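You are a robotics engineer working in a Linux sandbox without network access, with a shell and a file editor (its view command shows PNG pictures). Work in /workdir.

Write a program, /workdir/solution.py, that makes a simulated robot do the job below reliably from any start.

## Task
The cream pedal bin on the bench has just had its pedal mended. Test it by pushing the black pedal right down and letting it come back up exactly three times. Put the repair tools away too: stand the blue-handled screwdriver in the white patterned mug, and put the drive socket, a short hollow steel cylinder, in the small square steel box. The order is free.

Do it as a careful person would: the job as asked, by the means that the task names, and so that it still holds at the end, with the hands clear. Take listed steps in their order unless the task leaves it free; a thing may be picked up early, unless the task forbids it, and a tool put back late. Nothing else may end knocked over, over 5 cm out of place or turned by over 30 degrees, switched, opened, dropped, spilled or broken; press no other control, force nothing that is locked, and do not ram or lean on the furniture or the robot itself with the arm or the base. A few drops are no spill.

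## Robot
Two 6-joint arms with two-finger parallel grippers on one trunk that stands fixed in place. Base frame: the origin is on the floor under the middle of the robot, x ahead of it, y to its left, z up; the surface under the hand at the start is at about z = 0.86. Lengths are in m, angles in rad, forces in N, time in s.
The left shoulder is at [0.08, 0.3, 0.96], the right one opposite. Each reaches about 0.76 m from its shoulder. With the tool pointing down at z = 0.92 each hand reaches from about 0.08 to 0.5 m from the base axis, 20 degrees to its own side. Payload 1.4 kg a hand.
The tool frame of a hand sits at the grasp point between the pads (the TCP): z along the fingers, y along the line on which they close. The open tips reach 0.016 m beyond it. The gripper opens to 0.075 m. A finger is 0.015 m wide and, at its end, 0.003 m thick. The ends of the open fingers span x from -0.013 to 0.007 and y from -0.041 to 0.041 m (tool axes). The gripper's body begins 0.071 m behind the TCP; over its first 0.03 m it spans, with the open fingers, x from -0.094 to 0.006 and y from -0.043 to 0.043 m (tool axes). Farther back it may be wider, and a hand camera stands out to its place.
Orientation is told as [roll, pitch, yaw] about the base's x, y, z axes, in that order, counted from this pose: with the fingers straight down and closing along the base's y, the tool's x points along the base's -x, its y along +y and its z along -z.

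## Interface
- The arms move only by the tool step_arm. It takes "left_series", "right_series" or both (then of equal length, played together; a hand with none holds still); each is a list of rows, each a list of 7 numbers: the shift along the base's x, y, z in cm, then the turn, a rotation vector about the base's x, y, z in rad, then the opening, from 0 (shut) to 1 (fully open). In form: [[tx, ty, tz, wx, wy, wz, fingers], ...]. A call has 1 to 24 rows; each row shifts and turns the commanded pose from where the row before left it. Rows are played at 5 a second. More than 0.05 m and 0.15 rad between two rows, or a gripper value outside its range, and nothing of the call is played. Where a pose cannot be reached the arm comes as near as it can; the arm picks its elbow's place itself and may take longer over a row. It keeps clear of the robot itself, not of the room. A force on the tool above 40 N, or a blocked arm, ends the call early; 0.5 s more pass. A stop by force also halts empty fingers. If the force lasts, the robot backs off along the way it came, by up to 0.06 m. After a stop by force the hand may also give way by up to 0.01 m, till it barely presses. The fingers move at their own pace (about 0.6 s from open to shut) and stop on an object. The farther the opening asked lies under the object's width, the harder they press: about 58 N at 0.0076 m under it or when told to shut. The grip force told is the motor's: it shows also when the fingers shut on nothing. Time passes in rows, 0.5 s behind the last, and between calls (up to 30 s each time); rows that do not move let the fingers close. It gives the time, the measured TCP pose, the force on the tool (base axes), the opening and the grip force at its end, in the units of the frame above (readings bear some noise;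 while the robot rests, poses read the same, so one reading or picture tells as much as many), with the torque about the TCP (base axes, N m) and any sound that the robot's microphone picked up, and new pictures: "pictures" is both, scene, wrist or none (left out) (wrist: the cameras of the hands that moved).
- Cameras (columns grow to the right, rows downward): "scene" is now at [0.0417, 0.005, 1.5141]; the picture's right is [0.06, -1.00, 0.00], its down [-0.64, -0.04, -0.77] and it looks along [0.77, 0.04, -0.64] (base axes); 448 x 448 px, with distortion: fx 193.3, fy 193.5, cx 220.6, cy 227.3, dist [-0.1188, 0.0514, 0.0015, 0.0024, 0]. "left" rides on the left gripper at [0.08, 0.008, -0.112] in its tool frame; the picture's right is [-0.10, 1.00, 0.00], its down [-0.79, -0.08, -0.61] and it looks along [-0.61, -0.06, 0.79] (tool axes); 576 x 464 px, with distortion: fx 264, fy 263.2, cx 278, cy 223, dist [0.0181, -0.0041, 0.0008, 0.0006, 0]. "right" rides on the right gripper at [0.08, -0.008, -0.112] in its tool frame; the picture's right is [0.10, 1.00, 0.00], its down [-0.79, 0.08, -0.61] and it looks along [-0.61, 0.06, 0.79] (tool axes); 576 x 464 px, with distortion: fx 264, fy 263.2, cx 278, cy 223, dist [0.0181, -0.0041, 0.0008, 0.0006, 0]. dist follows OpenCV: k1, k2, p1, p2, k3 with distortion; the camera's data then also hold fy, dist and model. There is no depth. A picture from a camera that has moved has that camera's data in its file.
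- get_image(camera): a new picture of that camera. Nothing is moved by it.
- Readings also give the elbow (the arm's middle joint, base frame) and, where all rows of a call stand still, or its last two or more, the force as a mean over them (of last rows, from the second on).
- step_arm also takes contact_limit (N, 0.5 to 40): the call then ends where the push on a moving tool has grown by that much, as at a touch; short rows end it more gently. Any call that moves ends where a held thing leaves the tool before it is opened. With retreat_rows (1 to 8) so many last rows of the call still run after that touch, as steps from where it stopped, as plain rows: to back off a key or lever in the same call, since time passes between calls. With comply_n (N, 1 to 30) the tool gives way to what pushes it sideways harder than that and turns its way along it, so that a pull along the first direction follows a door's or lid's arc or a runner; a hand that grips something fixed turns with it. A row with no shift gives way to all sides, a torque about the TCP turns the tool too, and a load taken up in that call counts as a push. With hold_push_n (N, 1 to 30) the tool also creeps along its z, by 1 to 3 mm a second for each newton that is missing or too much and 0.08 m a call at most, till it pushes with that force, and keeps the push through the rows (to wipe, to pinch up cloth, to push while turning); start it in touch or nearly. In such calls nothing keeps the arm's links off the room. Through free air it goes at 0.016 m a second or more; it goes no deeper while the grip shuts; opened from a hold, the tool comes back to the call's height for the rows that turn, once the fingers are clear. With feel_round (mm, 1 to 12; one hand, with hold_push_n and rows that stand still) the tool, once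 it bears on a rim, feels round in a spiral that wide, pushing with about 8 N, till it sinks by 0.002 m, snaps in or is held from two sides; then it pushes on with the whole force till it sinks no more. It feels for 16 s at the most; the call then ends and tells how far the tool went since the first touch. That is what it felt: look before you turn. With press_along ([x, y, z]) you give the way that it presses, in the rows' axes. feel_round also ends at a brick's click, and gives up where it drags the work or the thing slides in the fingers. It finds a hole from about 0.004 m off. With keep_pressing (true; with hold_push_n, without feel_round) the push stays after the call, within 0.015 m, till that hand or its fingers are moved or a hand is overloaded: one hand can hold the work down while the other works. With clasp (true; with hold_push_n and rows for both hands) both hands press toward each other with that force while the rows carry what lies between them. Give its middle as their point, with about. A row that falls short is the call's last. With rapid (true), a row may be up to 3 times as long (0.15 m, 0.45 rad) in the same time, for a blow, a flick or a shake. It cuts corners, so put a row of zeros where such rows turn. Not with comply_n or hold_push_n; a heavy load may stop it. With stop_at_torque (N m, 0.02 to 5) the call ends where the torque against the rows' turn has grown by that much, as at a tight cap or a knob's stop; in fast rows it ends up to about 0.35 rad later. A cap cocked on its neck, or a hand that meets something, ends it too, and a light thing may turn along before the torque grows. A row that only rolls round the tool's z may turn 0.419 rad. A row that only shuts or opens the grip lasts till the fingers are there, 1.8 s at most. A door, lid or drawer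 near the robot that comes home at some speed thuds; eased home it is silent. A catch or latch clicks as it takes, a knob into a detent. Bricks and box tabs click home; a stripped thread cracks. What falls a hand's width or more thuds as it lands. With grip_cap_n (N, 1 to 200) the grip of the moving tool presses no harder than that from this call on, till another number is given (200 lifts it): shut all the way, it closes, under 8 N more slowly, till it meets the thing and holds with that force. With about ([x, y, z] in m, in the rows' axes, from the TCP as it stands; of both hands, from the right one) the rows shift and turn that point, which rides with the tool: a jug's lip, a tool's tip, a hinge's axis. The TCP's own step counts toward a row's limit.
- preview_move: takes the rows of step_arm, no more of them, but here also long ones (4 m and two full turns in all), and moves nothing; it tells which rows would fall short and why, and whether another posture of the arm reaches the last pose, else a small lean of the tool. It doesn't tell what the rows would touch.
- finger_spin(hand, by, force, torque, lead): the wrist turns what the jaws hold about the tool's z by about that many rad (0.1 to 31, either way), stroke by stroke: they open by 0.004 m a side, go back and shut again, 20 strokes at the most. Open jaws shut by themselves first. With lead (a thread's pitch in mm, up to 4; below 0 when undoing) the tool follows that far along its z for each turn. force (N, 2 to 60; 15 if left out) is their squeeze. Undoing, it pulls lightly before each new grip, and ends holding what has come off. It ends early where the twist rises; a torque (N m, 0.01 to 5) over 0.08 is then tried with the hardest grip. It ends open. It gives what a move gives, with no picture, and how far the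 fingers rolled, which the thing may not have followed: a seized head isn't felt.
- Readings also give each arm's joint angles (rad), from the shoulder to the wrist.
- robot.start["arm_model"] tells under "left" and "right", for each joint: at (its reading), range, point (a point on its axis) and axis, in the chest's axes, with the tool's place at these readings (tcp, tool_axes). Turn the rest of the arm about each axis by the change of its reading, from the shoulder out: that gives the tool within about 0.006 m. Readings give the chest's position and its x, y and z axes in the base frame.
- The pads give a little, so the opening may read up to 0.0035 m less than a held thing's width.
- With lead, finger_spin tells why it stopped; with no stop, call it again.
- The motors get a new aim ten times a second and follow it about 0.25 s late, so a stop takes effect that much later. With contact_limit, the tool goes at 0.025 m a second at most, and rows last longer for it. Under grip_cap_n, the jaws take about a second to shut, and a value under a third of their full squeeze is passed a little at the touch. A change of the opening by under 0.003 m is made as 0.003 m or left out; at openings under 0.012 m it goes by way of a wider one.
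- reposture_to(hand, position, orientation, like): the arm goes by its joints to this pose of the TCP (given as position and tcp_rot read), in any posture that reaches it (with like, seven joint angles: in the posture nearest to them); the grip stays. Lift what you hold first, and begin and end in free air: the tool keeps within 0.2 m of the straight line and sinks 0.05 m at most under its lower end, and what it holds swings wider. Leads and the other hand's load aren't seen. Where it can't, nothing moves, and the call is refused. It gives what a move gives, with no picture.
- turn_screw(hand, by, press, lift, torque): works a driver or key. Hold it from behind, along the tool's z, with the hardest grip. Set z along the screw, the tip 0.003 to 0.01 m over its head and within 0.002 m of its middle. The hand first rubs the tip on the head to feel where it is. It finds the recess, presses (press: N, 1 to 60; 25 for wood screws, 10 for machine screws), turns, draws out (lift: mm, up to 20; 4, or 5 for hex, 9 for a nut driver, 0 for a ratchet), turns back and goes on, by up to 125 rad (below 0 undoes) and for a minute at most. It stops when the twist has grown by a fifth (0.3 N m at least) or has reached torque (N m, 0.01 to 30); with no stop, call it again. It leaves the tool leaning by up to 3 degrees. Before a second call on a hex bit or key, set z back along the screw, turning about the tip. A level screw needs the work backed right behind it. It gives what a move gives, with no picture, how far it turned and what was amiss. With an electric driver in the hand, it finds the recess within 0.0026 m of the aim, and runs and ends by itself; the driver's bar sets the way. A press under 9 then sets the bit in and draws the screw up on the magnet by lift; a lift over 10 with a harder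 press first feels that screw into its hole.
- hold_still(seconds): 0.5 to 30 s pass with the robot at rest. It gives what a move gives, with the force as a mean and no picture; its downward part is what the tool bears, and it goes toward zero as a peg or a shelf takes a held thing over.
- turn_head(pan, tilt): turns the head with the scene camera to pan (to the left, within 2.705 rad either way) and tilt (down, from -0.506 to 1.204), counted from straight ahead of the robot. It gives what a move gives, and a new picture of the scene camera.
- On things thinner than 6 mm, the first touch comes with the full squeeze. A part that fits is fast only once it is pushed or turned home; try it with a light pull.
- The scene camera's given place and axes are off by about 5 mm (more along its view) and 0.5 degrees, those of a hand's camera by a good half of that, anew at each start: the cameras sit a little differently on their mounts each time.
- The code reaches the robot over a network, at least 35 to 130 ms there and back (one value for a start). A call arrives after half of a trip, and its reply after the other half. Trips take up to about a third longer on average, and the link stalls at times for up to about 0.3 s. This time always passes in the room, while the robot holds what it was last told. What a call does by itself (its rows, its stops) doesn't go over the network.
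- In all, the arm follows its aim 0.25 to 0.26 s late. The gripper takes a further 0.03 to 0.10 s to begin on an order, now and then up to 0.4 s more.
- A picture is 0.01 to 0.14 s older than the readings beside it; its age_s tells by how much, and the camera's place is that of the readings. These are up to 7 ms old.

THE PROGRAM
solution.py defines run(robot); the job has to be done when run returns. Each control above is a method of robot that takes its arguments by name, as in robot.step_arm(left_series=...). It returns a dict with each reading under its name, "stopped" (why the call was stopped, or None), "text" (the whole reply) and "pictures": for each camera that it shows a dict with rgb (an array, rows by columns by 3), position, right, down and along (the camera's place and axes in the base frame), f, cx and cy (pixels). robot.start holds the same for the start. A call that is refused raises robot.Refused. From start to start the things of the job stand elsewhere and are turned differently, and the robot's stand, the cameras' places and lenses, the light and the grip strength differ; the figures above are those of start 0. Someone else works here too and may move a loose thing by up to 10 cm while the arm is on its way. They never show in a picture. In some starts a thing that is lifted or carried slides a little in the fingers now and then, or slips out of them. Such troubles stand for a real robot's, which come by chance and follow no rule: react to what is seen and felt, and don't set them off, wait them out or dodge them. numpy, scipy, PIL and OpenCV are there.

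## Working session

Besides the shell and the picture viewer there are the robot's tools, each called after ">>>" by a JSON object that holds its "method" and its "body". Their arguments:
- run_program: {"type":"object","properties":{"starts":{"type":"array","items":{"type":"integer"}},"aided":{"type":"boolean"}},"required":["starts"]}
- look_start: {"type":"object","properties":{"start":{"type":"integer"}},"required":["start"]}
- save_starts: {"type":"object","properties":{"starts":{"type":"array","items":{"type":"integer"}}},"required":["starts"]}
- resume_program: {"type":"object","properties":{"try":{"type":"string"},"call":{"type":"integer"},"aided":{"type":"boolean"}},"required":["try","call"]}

Start 0 reads:
t: 0.0
left_position: [0.3977, 0.3004, 0.8863]
left_tcp_rot: [-0.005, -0.003, -0.002]
left_force: [0.0, -0.3, 0.5]
left_ft_torque: [-0.01, -0.02, 0.01]
left_opening: 0.0749
left_finger_force: 0.0
left_joint angles: [-0.003, 0.464, 0.0, 1.625, 1.049, 1.566, -0.005]
left_elbow: [0.198, 0.3001, 1.1959]
right_position: [0.3988, -0.3032, 0.8851]
right_tcp_rot: [-0.007, -0.01, 0.0]
right_force: [0.7, 0.9, 0.0]
right_ft_torque: [-0.01, 0.01, 0.0]
right_opening: 0.0749
right_finger_force: 0.0
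right_joint angles: [-0.005, 0.464, 0.0, 1.628, 1.038, 1.578, -0.005]
right_elbow: [0.198, -0.301, 1.1959]
chest position: [0.0001, 0.0002, 0.9601]
chest axes: [[1.0, 0.0, 0.0], [0.0, 1.0, 0.0], [0.0, 0.0, 1.0]]
head pan, tilt: [0.056, 0.696]
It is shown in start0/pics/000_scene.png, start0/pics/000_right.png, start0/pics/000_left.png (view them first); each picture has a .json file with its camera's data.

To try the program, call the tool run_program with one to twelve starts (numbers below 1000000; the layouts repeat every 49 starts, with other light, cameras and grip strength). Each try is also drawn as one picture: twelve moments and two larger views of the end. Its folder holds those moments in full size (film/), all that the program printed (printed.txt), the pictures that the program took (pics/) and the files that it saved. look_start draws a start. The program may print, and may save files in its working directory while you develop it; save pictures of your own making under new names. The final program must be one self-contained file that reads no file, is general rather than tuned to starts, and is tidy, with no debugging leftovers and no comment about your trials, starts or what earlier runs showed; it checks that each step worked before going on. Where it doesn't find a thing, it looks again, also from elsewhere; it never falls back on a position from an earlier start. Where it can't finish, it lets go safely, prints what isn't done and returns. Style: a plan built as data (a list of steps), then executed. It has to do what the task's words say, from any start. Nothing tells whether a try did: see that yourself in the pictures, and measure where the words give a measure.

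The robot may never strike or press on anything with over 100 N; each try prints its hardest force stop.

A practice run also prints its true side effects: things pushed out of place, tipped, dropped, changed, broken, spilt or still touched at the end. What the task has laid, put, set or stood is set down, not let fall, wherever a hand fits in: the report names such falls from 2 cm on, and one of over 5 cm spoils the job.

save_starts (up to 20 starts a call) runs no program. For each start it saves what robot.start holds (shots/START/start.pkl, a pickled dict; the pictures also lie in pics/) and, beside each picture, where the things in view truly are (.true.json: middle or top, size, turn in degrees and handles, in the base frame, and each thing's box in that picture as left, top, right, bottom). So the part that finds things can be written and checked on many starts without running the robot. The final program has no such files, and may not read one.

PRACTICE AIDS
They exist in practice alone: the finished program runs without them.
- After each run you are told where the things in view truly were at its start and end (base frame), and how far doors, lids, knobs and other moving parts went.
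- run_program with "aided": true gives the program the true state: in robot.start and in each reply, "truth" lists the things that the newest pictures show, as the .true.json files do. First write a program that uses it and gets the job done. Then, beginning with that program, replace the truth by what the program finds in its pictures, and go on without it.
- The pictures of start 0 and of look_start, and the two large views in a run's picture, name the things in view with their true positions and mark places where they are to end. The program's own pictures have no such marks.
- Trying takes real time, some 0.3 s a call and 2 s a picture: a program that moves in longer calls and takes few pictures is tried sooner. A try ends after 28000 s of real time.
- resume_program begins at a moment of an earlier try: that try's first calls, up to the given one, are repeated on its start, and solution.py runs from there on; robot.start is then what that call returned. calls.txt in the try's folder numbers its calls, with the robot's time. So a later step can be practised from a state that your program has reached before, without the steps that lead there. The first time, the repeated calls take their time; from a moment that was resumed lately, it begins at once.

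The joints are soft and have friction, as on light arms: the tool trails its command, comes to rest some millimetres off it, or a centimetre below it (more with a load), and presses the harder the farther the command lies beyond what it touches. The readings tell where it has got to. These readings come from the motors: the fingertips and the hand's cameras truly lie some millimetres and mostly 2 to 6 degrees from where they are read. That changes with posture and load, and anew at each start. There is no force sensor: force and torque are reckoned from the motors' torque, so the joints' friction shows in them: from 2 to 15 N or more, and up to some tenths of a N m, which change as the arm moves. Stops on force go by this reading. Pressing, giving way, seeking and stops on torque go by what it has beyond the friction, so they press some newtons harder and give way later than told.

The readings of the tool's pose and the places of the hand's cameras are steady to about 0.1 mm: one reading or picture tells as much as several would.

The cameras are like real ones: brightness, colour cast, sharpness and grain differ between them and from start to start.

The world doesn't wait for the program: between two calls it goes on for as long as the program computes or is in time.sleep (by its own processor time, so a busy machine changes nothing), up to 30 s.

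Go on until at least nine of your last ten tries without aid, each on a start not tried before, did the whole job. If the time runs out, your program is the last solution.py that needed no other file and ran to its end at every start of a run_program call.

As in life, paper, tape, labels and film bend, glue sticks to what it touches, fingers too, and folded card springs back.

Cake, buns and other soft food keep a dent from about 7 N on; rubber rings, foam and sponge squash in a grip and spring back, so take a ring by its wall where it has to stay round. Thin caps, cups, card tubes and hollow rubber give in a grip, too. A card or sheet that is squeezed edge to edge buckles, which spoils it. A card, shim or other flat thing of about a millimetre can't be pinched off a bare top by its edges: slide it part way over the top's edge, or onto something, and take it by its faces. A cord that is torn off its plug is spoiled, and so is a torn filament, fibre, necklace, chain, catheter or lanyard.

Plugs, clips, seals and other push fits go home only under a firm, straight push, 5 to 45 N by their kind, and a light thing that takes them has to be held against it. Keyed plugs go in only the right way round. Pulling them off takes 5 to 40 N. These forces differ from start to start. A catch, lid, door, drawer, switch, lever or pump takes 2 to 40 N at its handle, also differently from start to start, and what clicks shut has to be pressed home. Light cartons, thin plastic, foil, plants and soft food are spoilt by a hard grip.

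```bash
cd /workdir; ls -laR . | head -50; cat start0/pics/*.json; nproc; free -g; python3 -c "import cv2, scipy, numpy; print(cv2.__version__, scipy.__version__, numpy.__version__)"; pip list 2>/dev/null
```

```text
.:
total 16
drwxr-xr-x  4 agent agent 4096 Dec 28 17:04 .
drwxr-xr-x 22 root  root  4096 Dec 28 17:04 ..
drwxr-xr-x  2 agent agent 4096 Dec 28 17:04 pics
drwxr-xr-x  3 agent agent 4096 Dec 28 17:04 start0

./pics:
total 8
drwxr-xr-x 2 agent agent 4096 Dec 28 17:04 .
drwxr-xr-x 4 agent agent 4096 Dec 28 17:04 ..

./start0:
total 12
drwxr-xr-x 3 agent agent 4096 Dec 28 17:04 .
drwxr-xr-x 4 agent agent 4096 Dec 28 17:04 ..
drwxr-xr-x 2 agent agent 4096 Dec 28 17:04 pics

./start0/pics:
total 972
drwxr-xr-x 2 agent agent   4096 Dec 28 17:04 .
drwxr-xr-x 3 agent agent   4096 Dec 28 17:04 ..
-rw-r--r-- 1 agent agent    278 Jan  1  1970 000_left.json
-rw-r--r-- 1 agent agent 330934 Jan  1  1970 000_left.png
-rw-r--r-- 1 agent agent    277 Jan  1  1970 000_right.json
-rw-r--r-- 1 agent agent 316982 Jan  1  1970 000_right.png
-rw-r--r-- 1 agent agent    275 Jan  1  1970 000_scene.json
-rw-r--r-- 1 agent agent 323322 Jan  1  1970 000_scene.png
{"position": [0.3168, 0.3093, 0.9975], "right": [0.1009, 0.9949, -0.0048], "down": [0.7842, -0.0766, 0.6158], "along": [0.6123, -0.0659, -0.7879], "f": 264.0, "cx": 278.0, "cy": 223.0, "fy": 263.2, "dist": [0.0181, -0.0041, 0.0008, 0.0006, 0], "model": "radial", "age_s": 0.021}{"position": [0.3181, -0.311, 0.9947], "right": [-0.0965, 0.9953, -0.0071], "down": [0.7811, 0.0801, 0.6192], "along": [0.6169, 0.0542, -0.7852], "f": 264.0, "cx": 278.0, "cy": 223.0, "fy": 263.2, "dist": [0.0181, -0.0041, 0.0008, 0.0006, 0], "model": "radial", "age_s": 0.037}{"position": [0.0417, 0.005, 1.5141], "right": [0.0567, -0.9984, 0.0], "down": [-0.6404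, -0.0363, -0.7672], "along": [0.7659, 0.0435, -0.6415], "f": 193.3, "cx": 220.6, "cy": 227.3, "fy": 193.5, "dist": [-0.1188, 0.0514, 0.0015, 0.0024, 0], "model": "radial", "age_s": 0.021}2
               total        used        free      shared  buff/cache   available
Mem:               3           0           3           0           0           3
Swap:              0           0           0
4.12.0 1.16.1 2.3.5
```

View /workdir/start0/pics/000_scene.png

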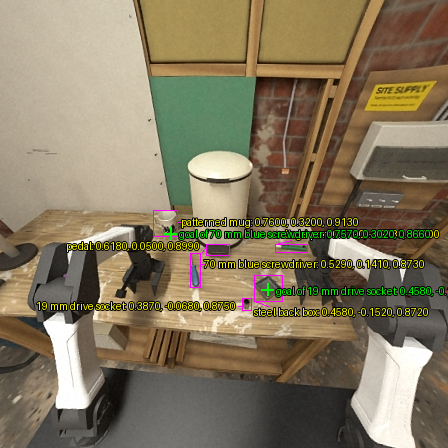

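View /workdir/start0/pics/000_left.png

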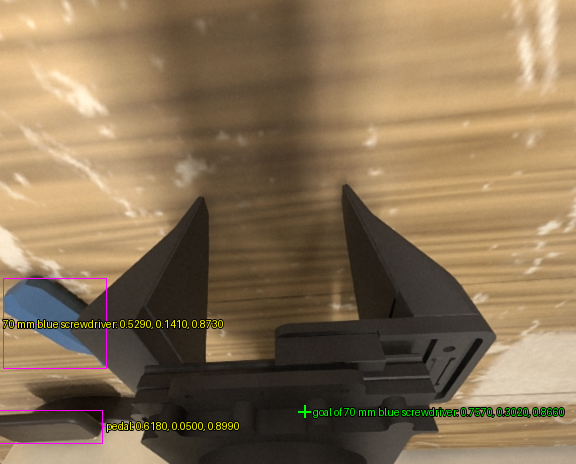

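View /workdir/start0/pics/000_right.png

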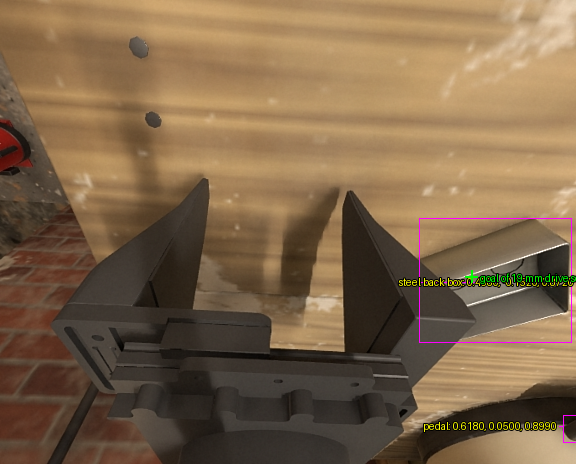

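>>> {"method": "save_starts", "body": {"starts": [0,1,2,3,4,5,6,7,8,9,10,11,12,13,14,15,16,17,18,19]}}

```text
shots/0: start.pkl, pics/000_scene.true.json, pics/000_right.true.json, pics/000_left.true.json
shots/1: start.pkl, pics/000_scene.true.json, pics/000_right.true.json, pics/000_left.true.json
shots/2: start.pkl, pics/000_scene.true.json, pics/000_right.true.json, pics/000_left.true.json
shots/3: start.pkl, pics/000_scene.true.json, pics/000_right.true.json, pics/000_left.true.json
shots/4: start.pkl, pics/000_scene.true.json, pics/000_right.true.json, pics/000_left.true.json
shots/5: start.pkl, pics/000_scene.true.json, pics/000_right.true.json, pics/000_left.true.json
shots/6: start.pkl, pics/000_scene.true.json, pics/000_right.true.json, pics/000_left.true.json
shots/7: start.pkl, pics/000_scene.true.json, pics/000_right.true.json, pics/000_left.true.json
shots/8: start.pkl, pics/000_scene.true.json, pics/000_right.true.json, pics/000_left.true.json
shots/9: start.pkl, pics/000_scene.true.json, pics/000_right.true.json, pics/000_left.true.json
shots/10: start.pkl, pics/000_scene.true.json, pics/000_right.true.json, pics/000_left.true.json
shots/11: start.pkl, pics/000_scene.true.json, pics/000_right.true.json, pics/000_left.true.json
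shots/12: start.pkl, pics/000_scene.true.json, pics/000_right.true.json, pics/000_left.true.json
shots/13: start.pkl, pics/000_scene.true.json, pics/000_right.true.json, pics/000_left.true.json
shots/14: start.pkl, pics/000_scene.true.json, pics/000_right.true.json, pics/000_left.true.json
shots/15: start.pkl, pics/000_scene.true.json, pics/000_right.true.json, pics/000_left.true.json
shots/16: start.pkl, pics/000_scene.true.json, pics/000_right.true.json, pics/000_left.true.json
shots/17: start.pkl, pics/000_scene.true.json, pics/000_right.true.json, pics/000_left.true.json
shots/18: start.pkl, pics/000_scene.true.json, pics/000_right.true.json, pics/000_left.true.json
shots/19: start.pkl, pics/000_scene.true.json, pics/000_right.true.json, pics/000_left.true.json
```

```bash
cd /workdir; ls -R shots/0 shots/1; cat shots/0/pics/*.true.json; python3 -c "
import pickle
d=pickle.load(open('shots/0/start.pkl','rb'))
for k,v in d.items():
    if k=='pictures':
        for c,p in v.items():
            print(c,{kk:(vv if kk!='rgb' else vv.shape) for kk,vv in p.items()})
    else: print(repr(k),':',repr(v))
"
```

```text
shots/0:
pics
start.pkl

shots/0/pics:
000_left.json
000_left.png
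000_left.true.json
000_right.json
000_right.png
000_right.true.json
000_scene.json
000_scene.png
000_scene.true.json

shots/1:
pics
start.pkl

shots/1/pics:
000_left.json
000_left.png
000_left.true.json
000_right.json
000_right.png
000_right.true.json
000_scene.json
000_scene.png
000_scene.true.json
{"time_s": 0.0, "things": [{"name": "pedal", "centre": [0.618, 0.05, 0.899], "handles": [[0.615, 0.05, 0.904]], "moves": "turns", "axis": [0.0, -1.0, 0.0], "pivot": [0.863, 0.05, 0.896], "now": -0.0, "shut_open": [0.0, 6.0], "box": [-13, 410, 102, 443]}, {"name": "70 mm blue screwdriver", "centre": [0.529, 0.141, 0.873], "size": [0.17, 0.029, 0.025], "yaw": 16.0, "tilt": 0, "foot_top_z": [0.86, 0.885], "box": [3, 278, 106, 368]}, {"name": "site mug", "top": [0.757, 0.302, 0.866], "size": [0.044, 0.044], "yaw": 80.0}, {"name": "19 mm drive socket", "centre": [0.387, -0.068, 0.875], "size": [0.027, 0.027, 0.03], "yaw": 139.0, "tilt": 0, "foot_top_z": [0.86, 0.89]}, {"name": "steel back box", "top": [0.458, -0.152, 0.863], "size": [0.062, 0.062], "yaw": 125.0}, {"name": "steel back box", "centre": [0.458, -0.152, 0.872], "size": [0.072, 0.072, 0.025], "yaw": 125.0, "tilt": 0, "foot_top_z": [0.86, 0.885]}, {"name": "voltage pen", "centre": [0.679, -0.288, 0.87], "size": [0.145, 0.022, 0.02], "yaw": 85.0, "tilt": 0, "foot_top_z": [0.86, 0.88]}, {"name": "patterned mug", "centre": [0.76, 0.32, 0.913], "size": [0.125, 0.086, 0.105], "yaw": 80.0, "tilt": 0, "foot_top_z": [0.86, 0.965], "handles": [[0.77, 0.375, 0.92]]}]}{"time_s": 0.0, "things": [{"name": "pedal", "centre": [0.618, 0.05, 0.899], "handles": [[0.615, 0.05, 0.904]], "moves": "turns", "axis": [0.0, -1.0, 0.0], "pivot": [0.863, 0.05, 0.896], "now": -0.0, "shut_open": [0.0, 6.0], "box": [563, 415, 585, 442]}, {"name": "70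 mm blue screwdriver", "centre": [0.529, 0.141, 0.873], "size": [0.17, 0.029, 0.025], "yaw": 16.0, "tilt": 0, "foot_top_z": [0.86, 0.885]}, {"name": "site mug", "top": [0.757, 0.302, 0.866], "size": [0.044, 0.044], "yaw": 80.0}, {"name": "19 mm drive socket", "centre": [0.387, -0.068, 0.875], "size": [0.027, 0.027, 0.03], "yaw": 139.0, "tilt": 0, "foot_top_z": [0.86, 0.89]}, {"name": "steel back box", "top": [0.458, -0.152, 0.863], "size": [0.062, 0.062], "yaw": 125.0}, {"name": "steel back box", "centre": [0.458, -0.152, 0.872], "size": [0.072, 0.072, 0.025], "yaw": 125.0, "tilt": 0, "foot_top_z": [0.86, 0.885], "box": [419, 218, 571, 342]}, {"name": "voltage pen", "centre": [0.679, -0.288, 0.87], "size": [0.145, 0.022, 0.02], "yaw": 85.0, "tilt": 0, "foot_top_z": [0.86, 0.88]}, {"name": "patterned mug", "centre": [0.76, 0.32, 0.913], "size": [0.125, 0.086, 0.105], "yaw": 80.0, "tilt": 0, "foot_top_z": [0.86, 0.965], "handles": [[0.77, 0.375, 0.92]]}]}{"time_s": 0.0, "things": [{"name": "pedal", "centre": [0.618, 0.05, 0.899], "handles": [[0.615, 0.05, 0.904]], "moves": "turns", "axis": [0.0, -1.0, 0.0], "pivot": [0.863, 0.05, 0.896], "now": -0.0, "shut_open": [0.0, 6.0], "box": [206, 244, 229, 255]}, {"name": "70 mm blue screwdriver", "centre": [0.529, 0.141, 0.873], "size": [0.17, 0.029, 0.025], "yaw": 16.0, "tilt": 0, "foot_top_z": [0.86, 0.885], "box": [190, 253, 200, 287]}, {"name": "site mug", "top": [0.757, 0.302, 0.866], "size": [0.044, 0.044], "yaw": 80.0}, {"name": "19 mm drive socket", "centre": [0.387, -0.068, 0.875], "size": [0.027, 0.027, 0.03], "yaw": 139.0, "tilt": 0, "foot_top_z": [0.86, 0.89], "box": [242, 298, 251, 310]}, {"name": "steel back box", "top": [0.458, -0.152, 0.863], "size": [0.062, 0.062], "yaw": 125.0}, {"name": "steel back box", "centre":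 [0.458, -0.152, 0.872], "size": [0.072, 0.072, 0.025], "yaw": 125.0, "tilt": 0, "foot_top_z": [0.86, 0.885], "box": [254, 275, 282, 301]}, {"name": "voltage pen", "centre": [0.679, -0.288, 0.87], "size": [0.145, 0.022, 0.02], "yaw": 85.0, "tilt": 0, "foot_top_z": [0.86, 0.88], "box": [275, 244, 307, 252]}, {"name": "patterned mug", "centre": [0.76, 0.32, 0.913], "size": [0.125, 0.086, 0.105], "yaw": 80.0, "tilt": 0, "foot_top_z": [0.86, 0.965], "handles": [[0.77, 0.375, 0.92]], "box": [153, 210, 177, 236]}]}'stopped' : None
'text' : 't: 0.0\nleft_position: [0.3977, 0.3004, 0.8863]\nleft_tcp_rot: [-0.005, -0.003, -0.002]\nleft_force: [0.0, -0.3, 0.5]\nleft_ft_torque: [-0.01, -0.02, 0.01]\nleft_opening: 0.0749\nleft_finger_force: 0.0\nleft_joint angles: [-0.003, 0.464, 0.0, 1.625, 1.049, 1.566, -0.005]\nleft_elbow: [0.198, 0.3001, 1.1959]\nright_position: [0.3988, -0.3032, 0.8851]\nright_tcp_rot: [-0.007, -0.01, 0.0]\nright_force: [0.7, 0.9, 0.0]\nright_ft_torque: [-0.01, 0.01, 0.0]\nright_opening: 0.0749\nright_finger_force: 0.0\nright_joint angles: [-0.005, 0.464, 0.0, 1.628, 1.038, 1.578, -0.005]\nright_elbow: [0.198, -0.301, 1.1959]\nchest position: [0.0001, 0.0002, 0.9601]\nchest axes: [[1.0, 0.0, 0.0], [0.0, 1.0, 0.0], [0.0, 0.0, 1.0]]\nhead pan, tilt: [0.056, 0.696]'
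't' : 0.0
'left_position' : [0.3977, 0.3004, 0.8863]
'left_tcp_rot' : [-0.005, -0.003, -0.002]
'left_force' : [0.0, -0.3, 0.5]
'left_ft_torque' : [-0.01, -0.02, 0.01]
'left_opening' : 0.0749
'left_finger_force' : 0.0
'left_joint angles' : [-0.003, 0.464, 0.0, 1.625, 1.049, 1.566, -0.005]
'left_elbow' : [0.198, 0.3001, 1.1959]
'right_position' : [0.3988, -0.3032, 0.8851]
'right_tcp_rot' : [-0.007, -0.01, 0.0]
'right_force' : [0.7, 0.9, 0.0]
'right_ft_torque' : [-0.01, 0.01, 0.0]
'right_opening' : 0.0749
'right_finger_force' : 0.0
'right_joint angles' : [-0.005, 0.464, 0.0, 1.628, 1.038, 1.578, -0.005]
'right_elbow' : [0.198, -0.301, 1.1959]
'chest position' : [0.0001, 0.0002, 0.9601]
'chest axes' : [[1.0, 0.0, 0.0], [0.0, 1.0, 0.0], [0.0, 0.0, 1.0]]
'head pan, tilt' : [0.056, 0.696]
scene {'position': array([0.0417, 0.005 , 1.5141]), 'right': array([ 0.0567, -0.9984,  0.    ]), 'down': array([-0.6404, -0.0363, -0.7672]), 'along': array([ 0.7659,  0.0435, -0.6415]), 'f': 193.3, 'cx': 220.6, 'cy': 227.3, 'fy': 193.5, 'dist': array([-0.1188,  0.0514,  0.0015,  0.0024,  0.    ]), 'model': 'radial', 'age_s': 0.021, 'rgb': (448, 448, 3)}
right {'position': array([ 0.3181, -0.311 ,  0.9947]), 'right': array([-0.0965,  0.9953, -0.0071]), 'down': array([0.7811, 0.0801, 0.6192]), 'along': array([ 0.6169,  0.0542, -0.7852]), 'f': 264.0, 'cx': 278.0, 'cy': 223.0, 'fy': 263.2, 'dist': array([ 0.0181, -0.0041,  0.0008,  0.0006,  0.    ]), 'model': 'radial', 'age_s': 0.037, 'rgb': (464, 576, 3)}
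left {'position': array([0.3168, 0.3093, 0.9975]), 'right': array([ 0.1009,  0.9949, -0.0048]), 'down': array([ 0.7842, -0.0766,  0.6158]), 'along': array([ 0.6123, -0.0659, -0.7879]), 'f': 264.0, 'cx': 278.0, 'cy': 223.0, 'fy': 263.2, 'dist': array([ 0.0181, -0.0041,  0.0008,  0.0006,  0.    ]), 'model': 'radial', 'age_s': 0.021, 'rgb': (464, 576, 3)}
'arm_model' : {'left': {'at': [-0.00367, 0.46478, 0.0, 1.62473, 1.04824, 1.56486, -0.00593], 'range': [[-2.58309, 3.01942], [-1.53589, 2.05949], [0.0, 0.0], [0.03491, 3.05433], [-1.53589, 1.53589], [0.03491, 3.10669], [-2.05949, 2.05949]], 'point': [[0.06, 0.3, -0.0409], [0.08, 0.3, 0.0], [0.08, 0.3, 0.0], [0.1983, 0.3005, 0.236], [0.4408, 0.3013, 0.1667], [0.4806, 0.3015, 0.0928], [0.4413, 0.3012, 0.0574]], 'axis': [[0.0, 0.0, -1.0], [-0.0036, 1.0, 0.0], [0.0, 0.0, 0.0], [-0.0036, 1.0, 0.0], [-0.0036, 1.0, 0.0], [1.0, 0.0036, 0.0039], [-0.004, 0.0059, 1.0]], 'slides': [False, False, False, False, False, False, False], 'tcp': [0.3978, 0.3005, -0.0738], 'tool_axes': [[-1.0, 0.0023, -0.004], [0.0023, 1.0, -0.0059], [0.004, -0.0059, -1.0]]}, 'right': {'at': [-0.00541, 0.46426, 0.0, 1.62909, 1.0383, 1.57778, -0.00576], 'range': [[-2.58309, 3.01942], [-1.53589, 2.05949], [0.0, 0.0], [0.03491, 3.05433], [-1.53589, 1.53589], [0.03491, 3.10669], [-2.05949, 2.05949]], 'point': [[0.06, -0.3, -0.0409], [0.08, -0.3001, 0.0], [0.08, -0.3001, 0.0], [0.1982, -0.3007, 0.2361], [0.4405, -0.302, 0.1658], [0.4807, -0.3023, 0.0922], [0.4415, -0.3023, 0.0565]], 'axis': [[0.0, 0.0, 1.0], [0.0054, 1.0, 0.0], [0.0, 0.0, 0.0], [0.0054, 1.0, 0.0], [0.0054, 1.0, 0.0], [-0.9999, 0.0054, -0.0098], [0.0098, -0.007, -0.9999]], 'slides': [False, False, False, False, False, False, False], 'tcp': [0.3988, -0.3032, -0.075], 'tool_axes': [[-1.0, -0.0003, -0.0098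], [-0.0003, 1.0, -0.007], [0.0098, -0.007, -0.9999]]}}
```

>>> {"method": "save_starts", "body": {"starts": [20,21,22,23,24,25,26,27,28,29,30,31,32,33,34,35,36,37,38,39]}}

```text
shots/20: start.pkl, pics/000_scene.true.json, pics/000_right.true.json, pics/000_left.true.json
shots/21: start.pkl, pics/000_scene.true.json, pics/000_right.true.json, pics/000_left.true.json
shots/22: start.pkl, pics/000_scene.true.json, pics/000_right.true.json, pics/000_left.true.json
shots/23: start.pkl, pics/000_scene.true.json, pics/000_right.true.json, pics/000_left.true.json
shots/24: start.pkl, pics/000_scene.true.json, pics/000_right.true.json, pics/000_left.true.json
shots/25: start.pkl, pics/000_scene.true.json, pics/000_right.true.json, pics/000_left.true.json
shots/26: start.pkl, pics/000_scene.true.json, pics/000_right.true.json, pics/000_left.true.json
shots/27: start.pkl, pics/000_scene.true.json, pics/000_right.true.json, pics/000_left.true.json
shots/28: start.pkl, pics/000_scene.true.json, pics/000_right.true.json, pics/000_left.true.json
shots/29: start.pkl, pics/000_scene.true.json, pics/000_right.true.json, pics/000_left.true.json
shots/30: start.pkl, pics/000_scene.true.json, pics/000_right.true.json, pics/000_left.true.json
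shots/31: start.pkl, pics/000_scene.true.json, pics/000_right.true.json, pics/000_left.true.json
shots/32: start.pkl, pics/000_scene.true.json, pics/000_right.true.json, pics/000_left.true.json
shots/33: start.pkl, pics/000_scene.true.json, pics/000_right.true.json, pics/000_left.true.json
shots/34: start.pkl, pics/000_scene.true.json, pics/000_right.true.json, pics/000_left.true.json
shots/35: start.pkl, pics/000_scene.true.json, pics/000_right.true.json, pics/000_left.true.json
shots/36: start.pkl, pics/000_scene.true.json, pics/000_right.true.json, pics/000_left.true.json
shots/37: start.pkl, pics/000_scene.true.json, pics/000_right.true.json, pics/000_left.true.json
shots/38: start.pkl, pics/000_scene.true.json, pics/000_right.true.json, pics/000_left.true.json
shots/39: start.pkl, pics/000_scene.true.json, pics/000_right.true.json, pics/000_left.true.json
```

>>> {"method": "save_starts", "body": {"starts": [40,41,42,43,44,45,46,47,48,49,50,51,52,53,54,55,56,57,58,59]}}

```text
shots/40: start.pkl, pics/000_scene.true.json, pics/000_right.true.json, pics/000_left.true.json
shots/41: start.pkl, pics/000_scene.true.json, pics/000_right.true.json, pics/000_left.true.json
shots/42: start.pkl, pics/000_scene.true.json, pics/000_right.true.json, pics/000_left.true.json
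shots/43: start.pkl, pics/000_scene.true.json, pics/000_right.true.json, pics/000_left.true.json
shots/44: start.pkl, pics/000_scene.true.json, pics/000_right.true.json, pics/000_left.true.json
shots/45: start.pkl, pics/000_scene.true.json, pics/000_right.true.json, pics/000_left.true.json
shots/46: start.pkl, pics/000_scene.true.json, pics/000_right.true.json, pics/000_left.true.json
shots/47: start.pkl, pics/000_scene.true.json, pics/000_right.true.json, pics/000_left.true.json
shots/48: start.pkl, pics/000_scene.true.json, pics/000_right.true.json, pics/000_left.true.json
shots/49: start.pkl, pics/000_scene.true.json, pics/000_right.true.json, pics/000_left.true.json
shots/50: start.pkl, pics/000_scene.true.json, pics/000_right.true.json, pics/000_left.true.json
shots/51: start.pkl, pics/000_scene.true.json, pics/000_right.true.json, pics/000_left.true.json
shots/52: start.pkl, pics/000_scene.true.json, pics/000_right.true.json, pics/000_left.true.json
shots/53: start.pkl, pics/000_scene.true.json, pics/000_right.true.json, pics/000_left.true.json
shots/54: start.pkl, pics/000_scene.true.json, pics/000_right.true.json, pics/000_left.true.json
shots/55: start.pkl, pics/000_scene.true.json, pics/000_right.true.json, pics/000_left.true.json
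shots/56: start.pkl, pics/000_scene.true.json, pics/000_right.true.json, pics/000_left.true.json
shots/57: start.pkl, pics/000_scene.true.json, pics/000_right.true.json, pics/000_left.true.json
shots/58: start.pkl, pics/000_scene.true.json, pics/000_right.true.json, pics/000_left.true.json
shots/59: start.pkl, pics/000_scene.true.json, pics/000_right.true.json, pics/000_left.true.json
```

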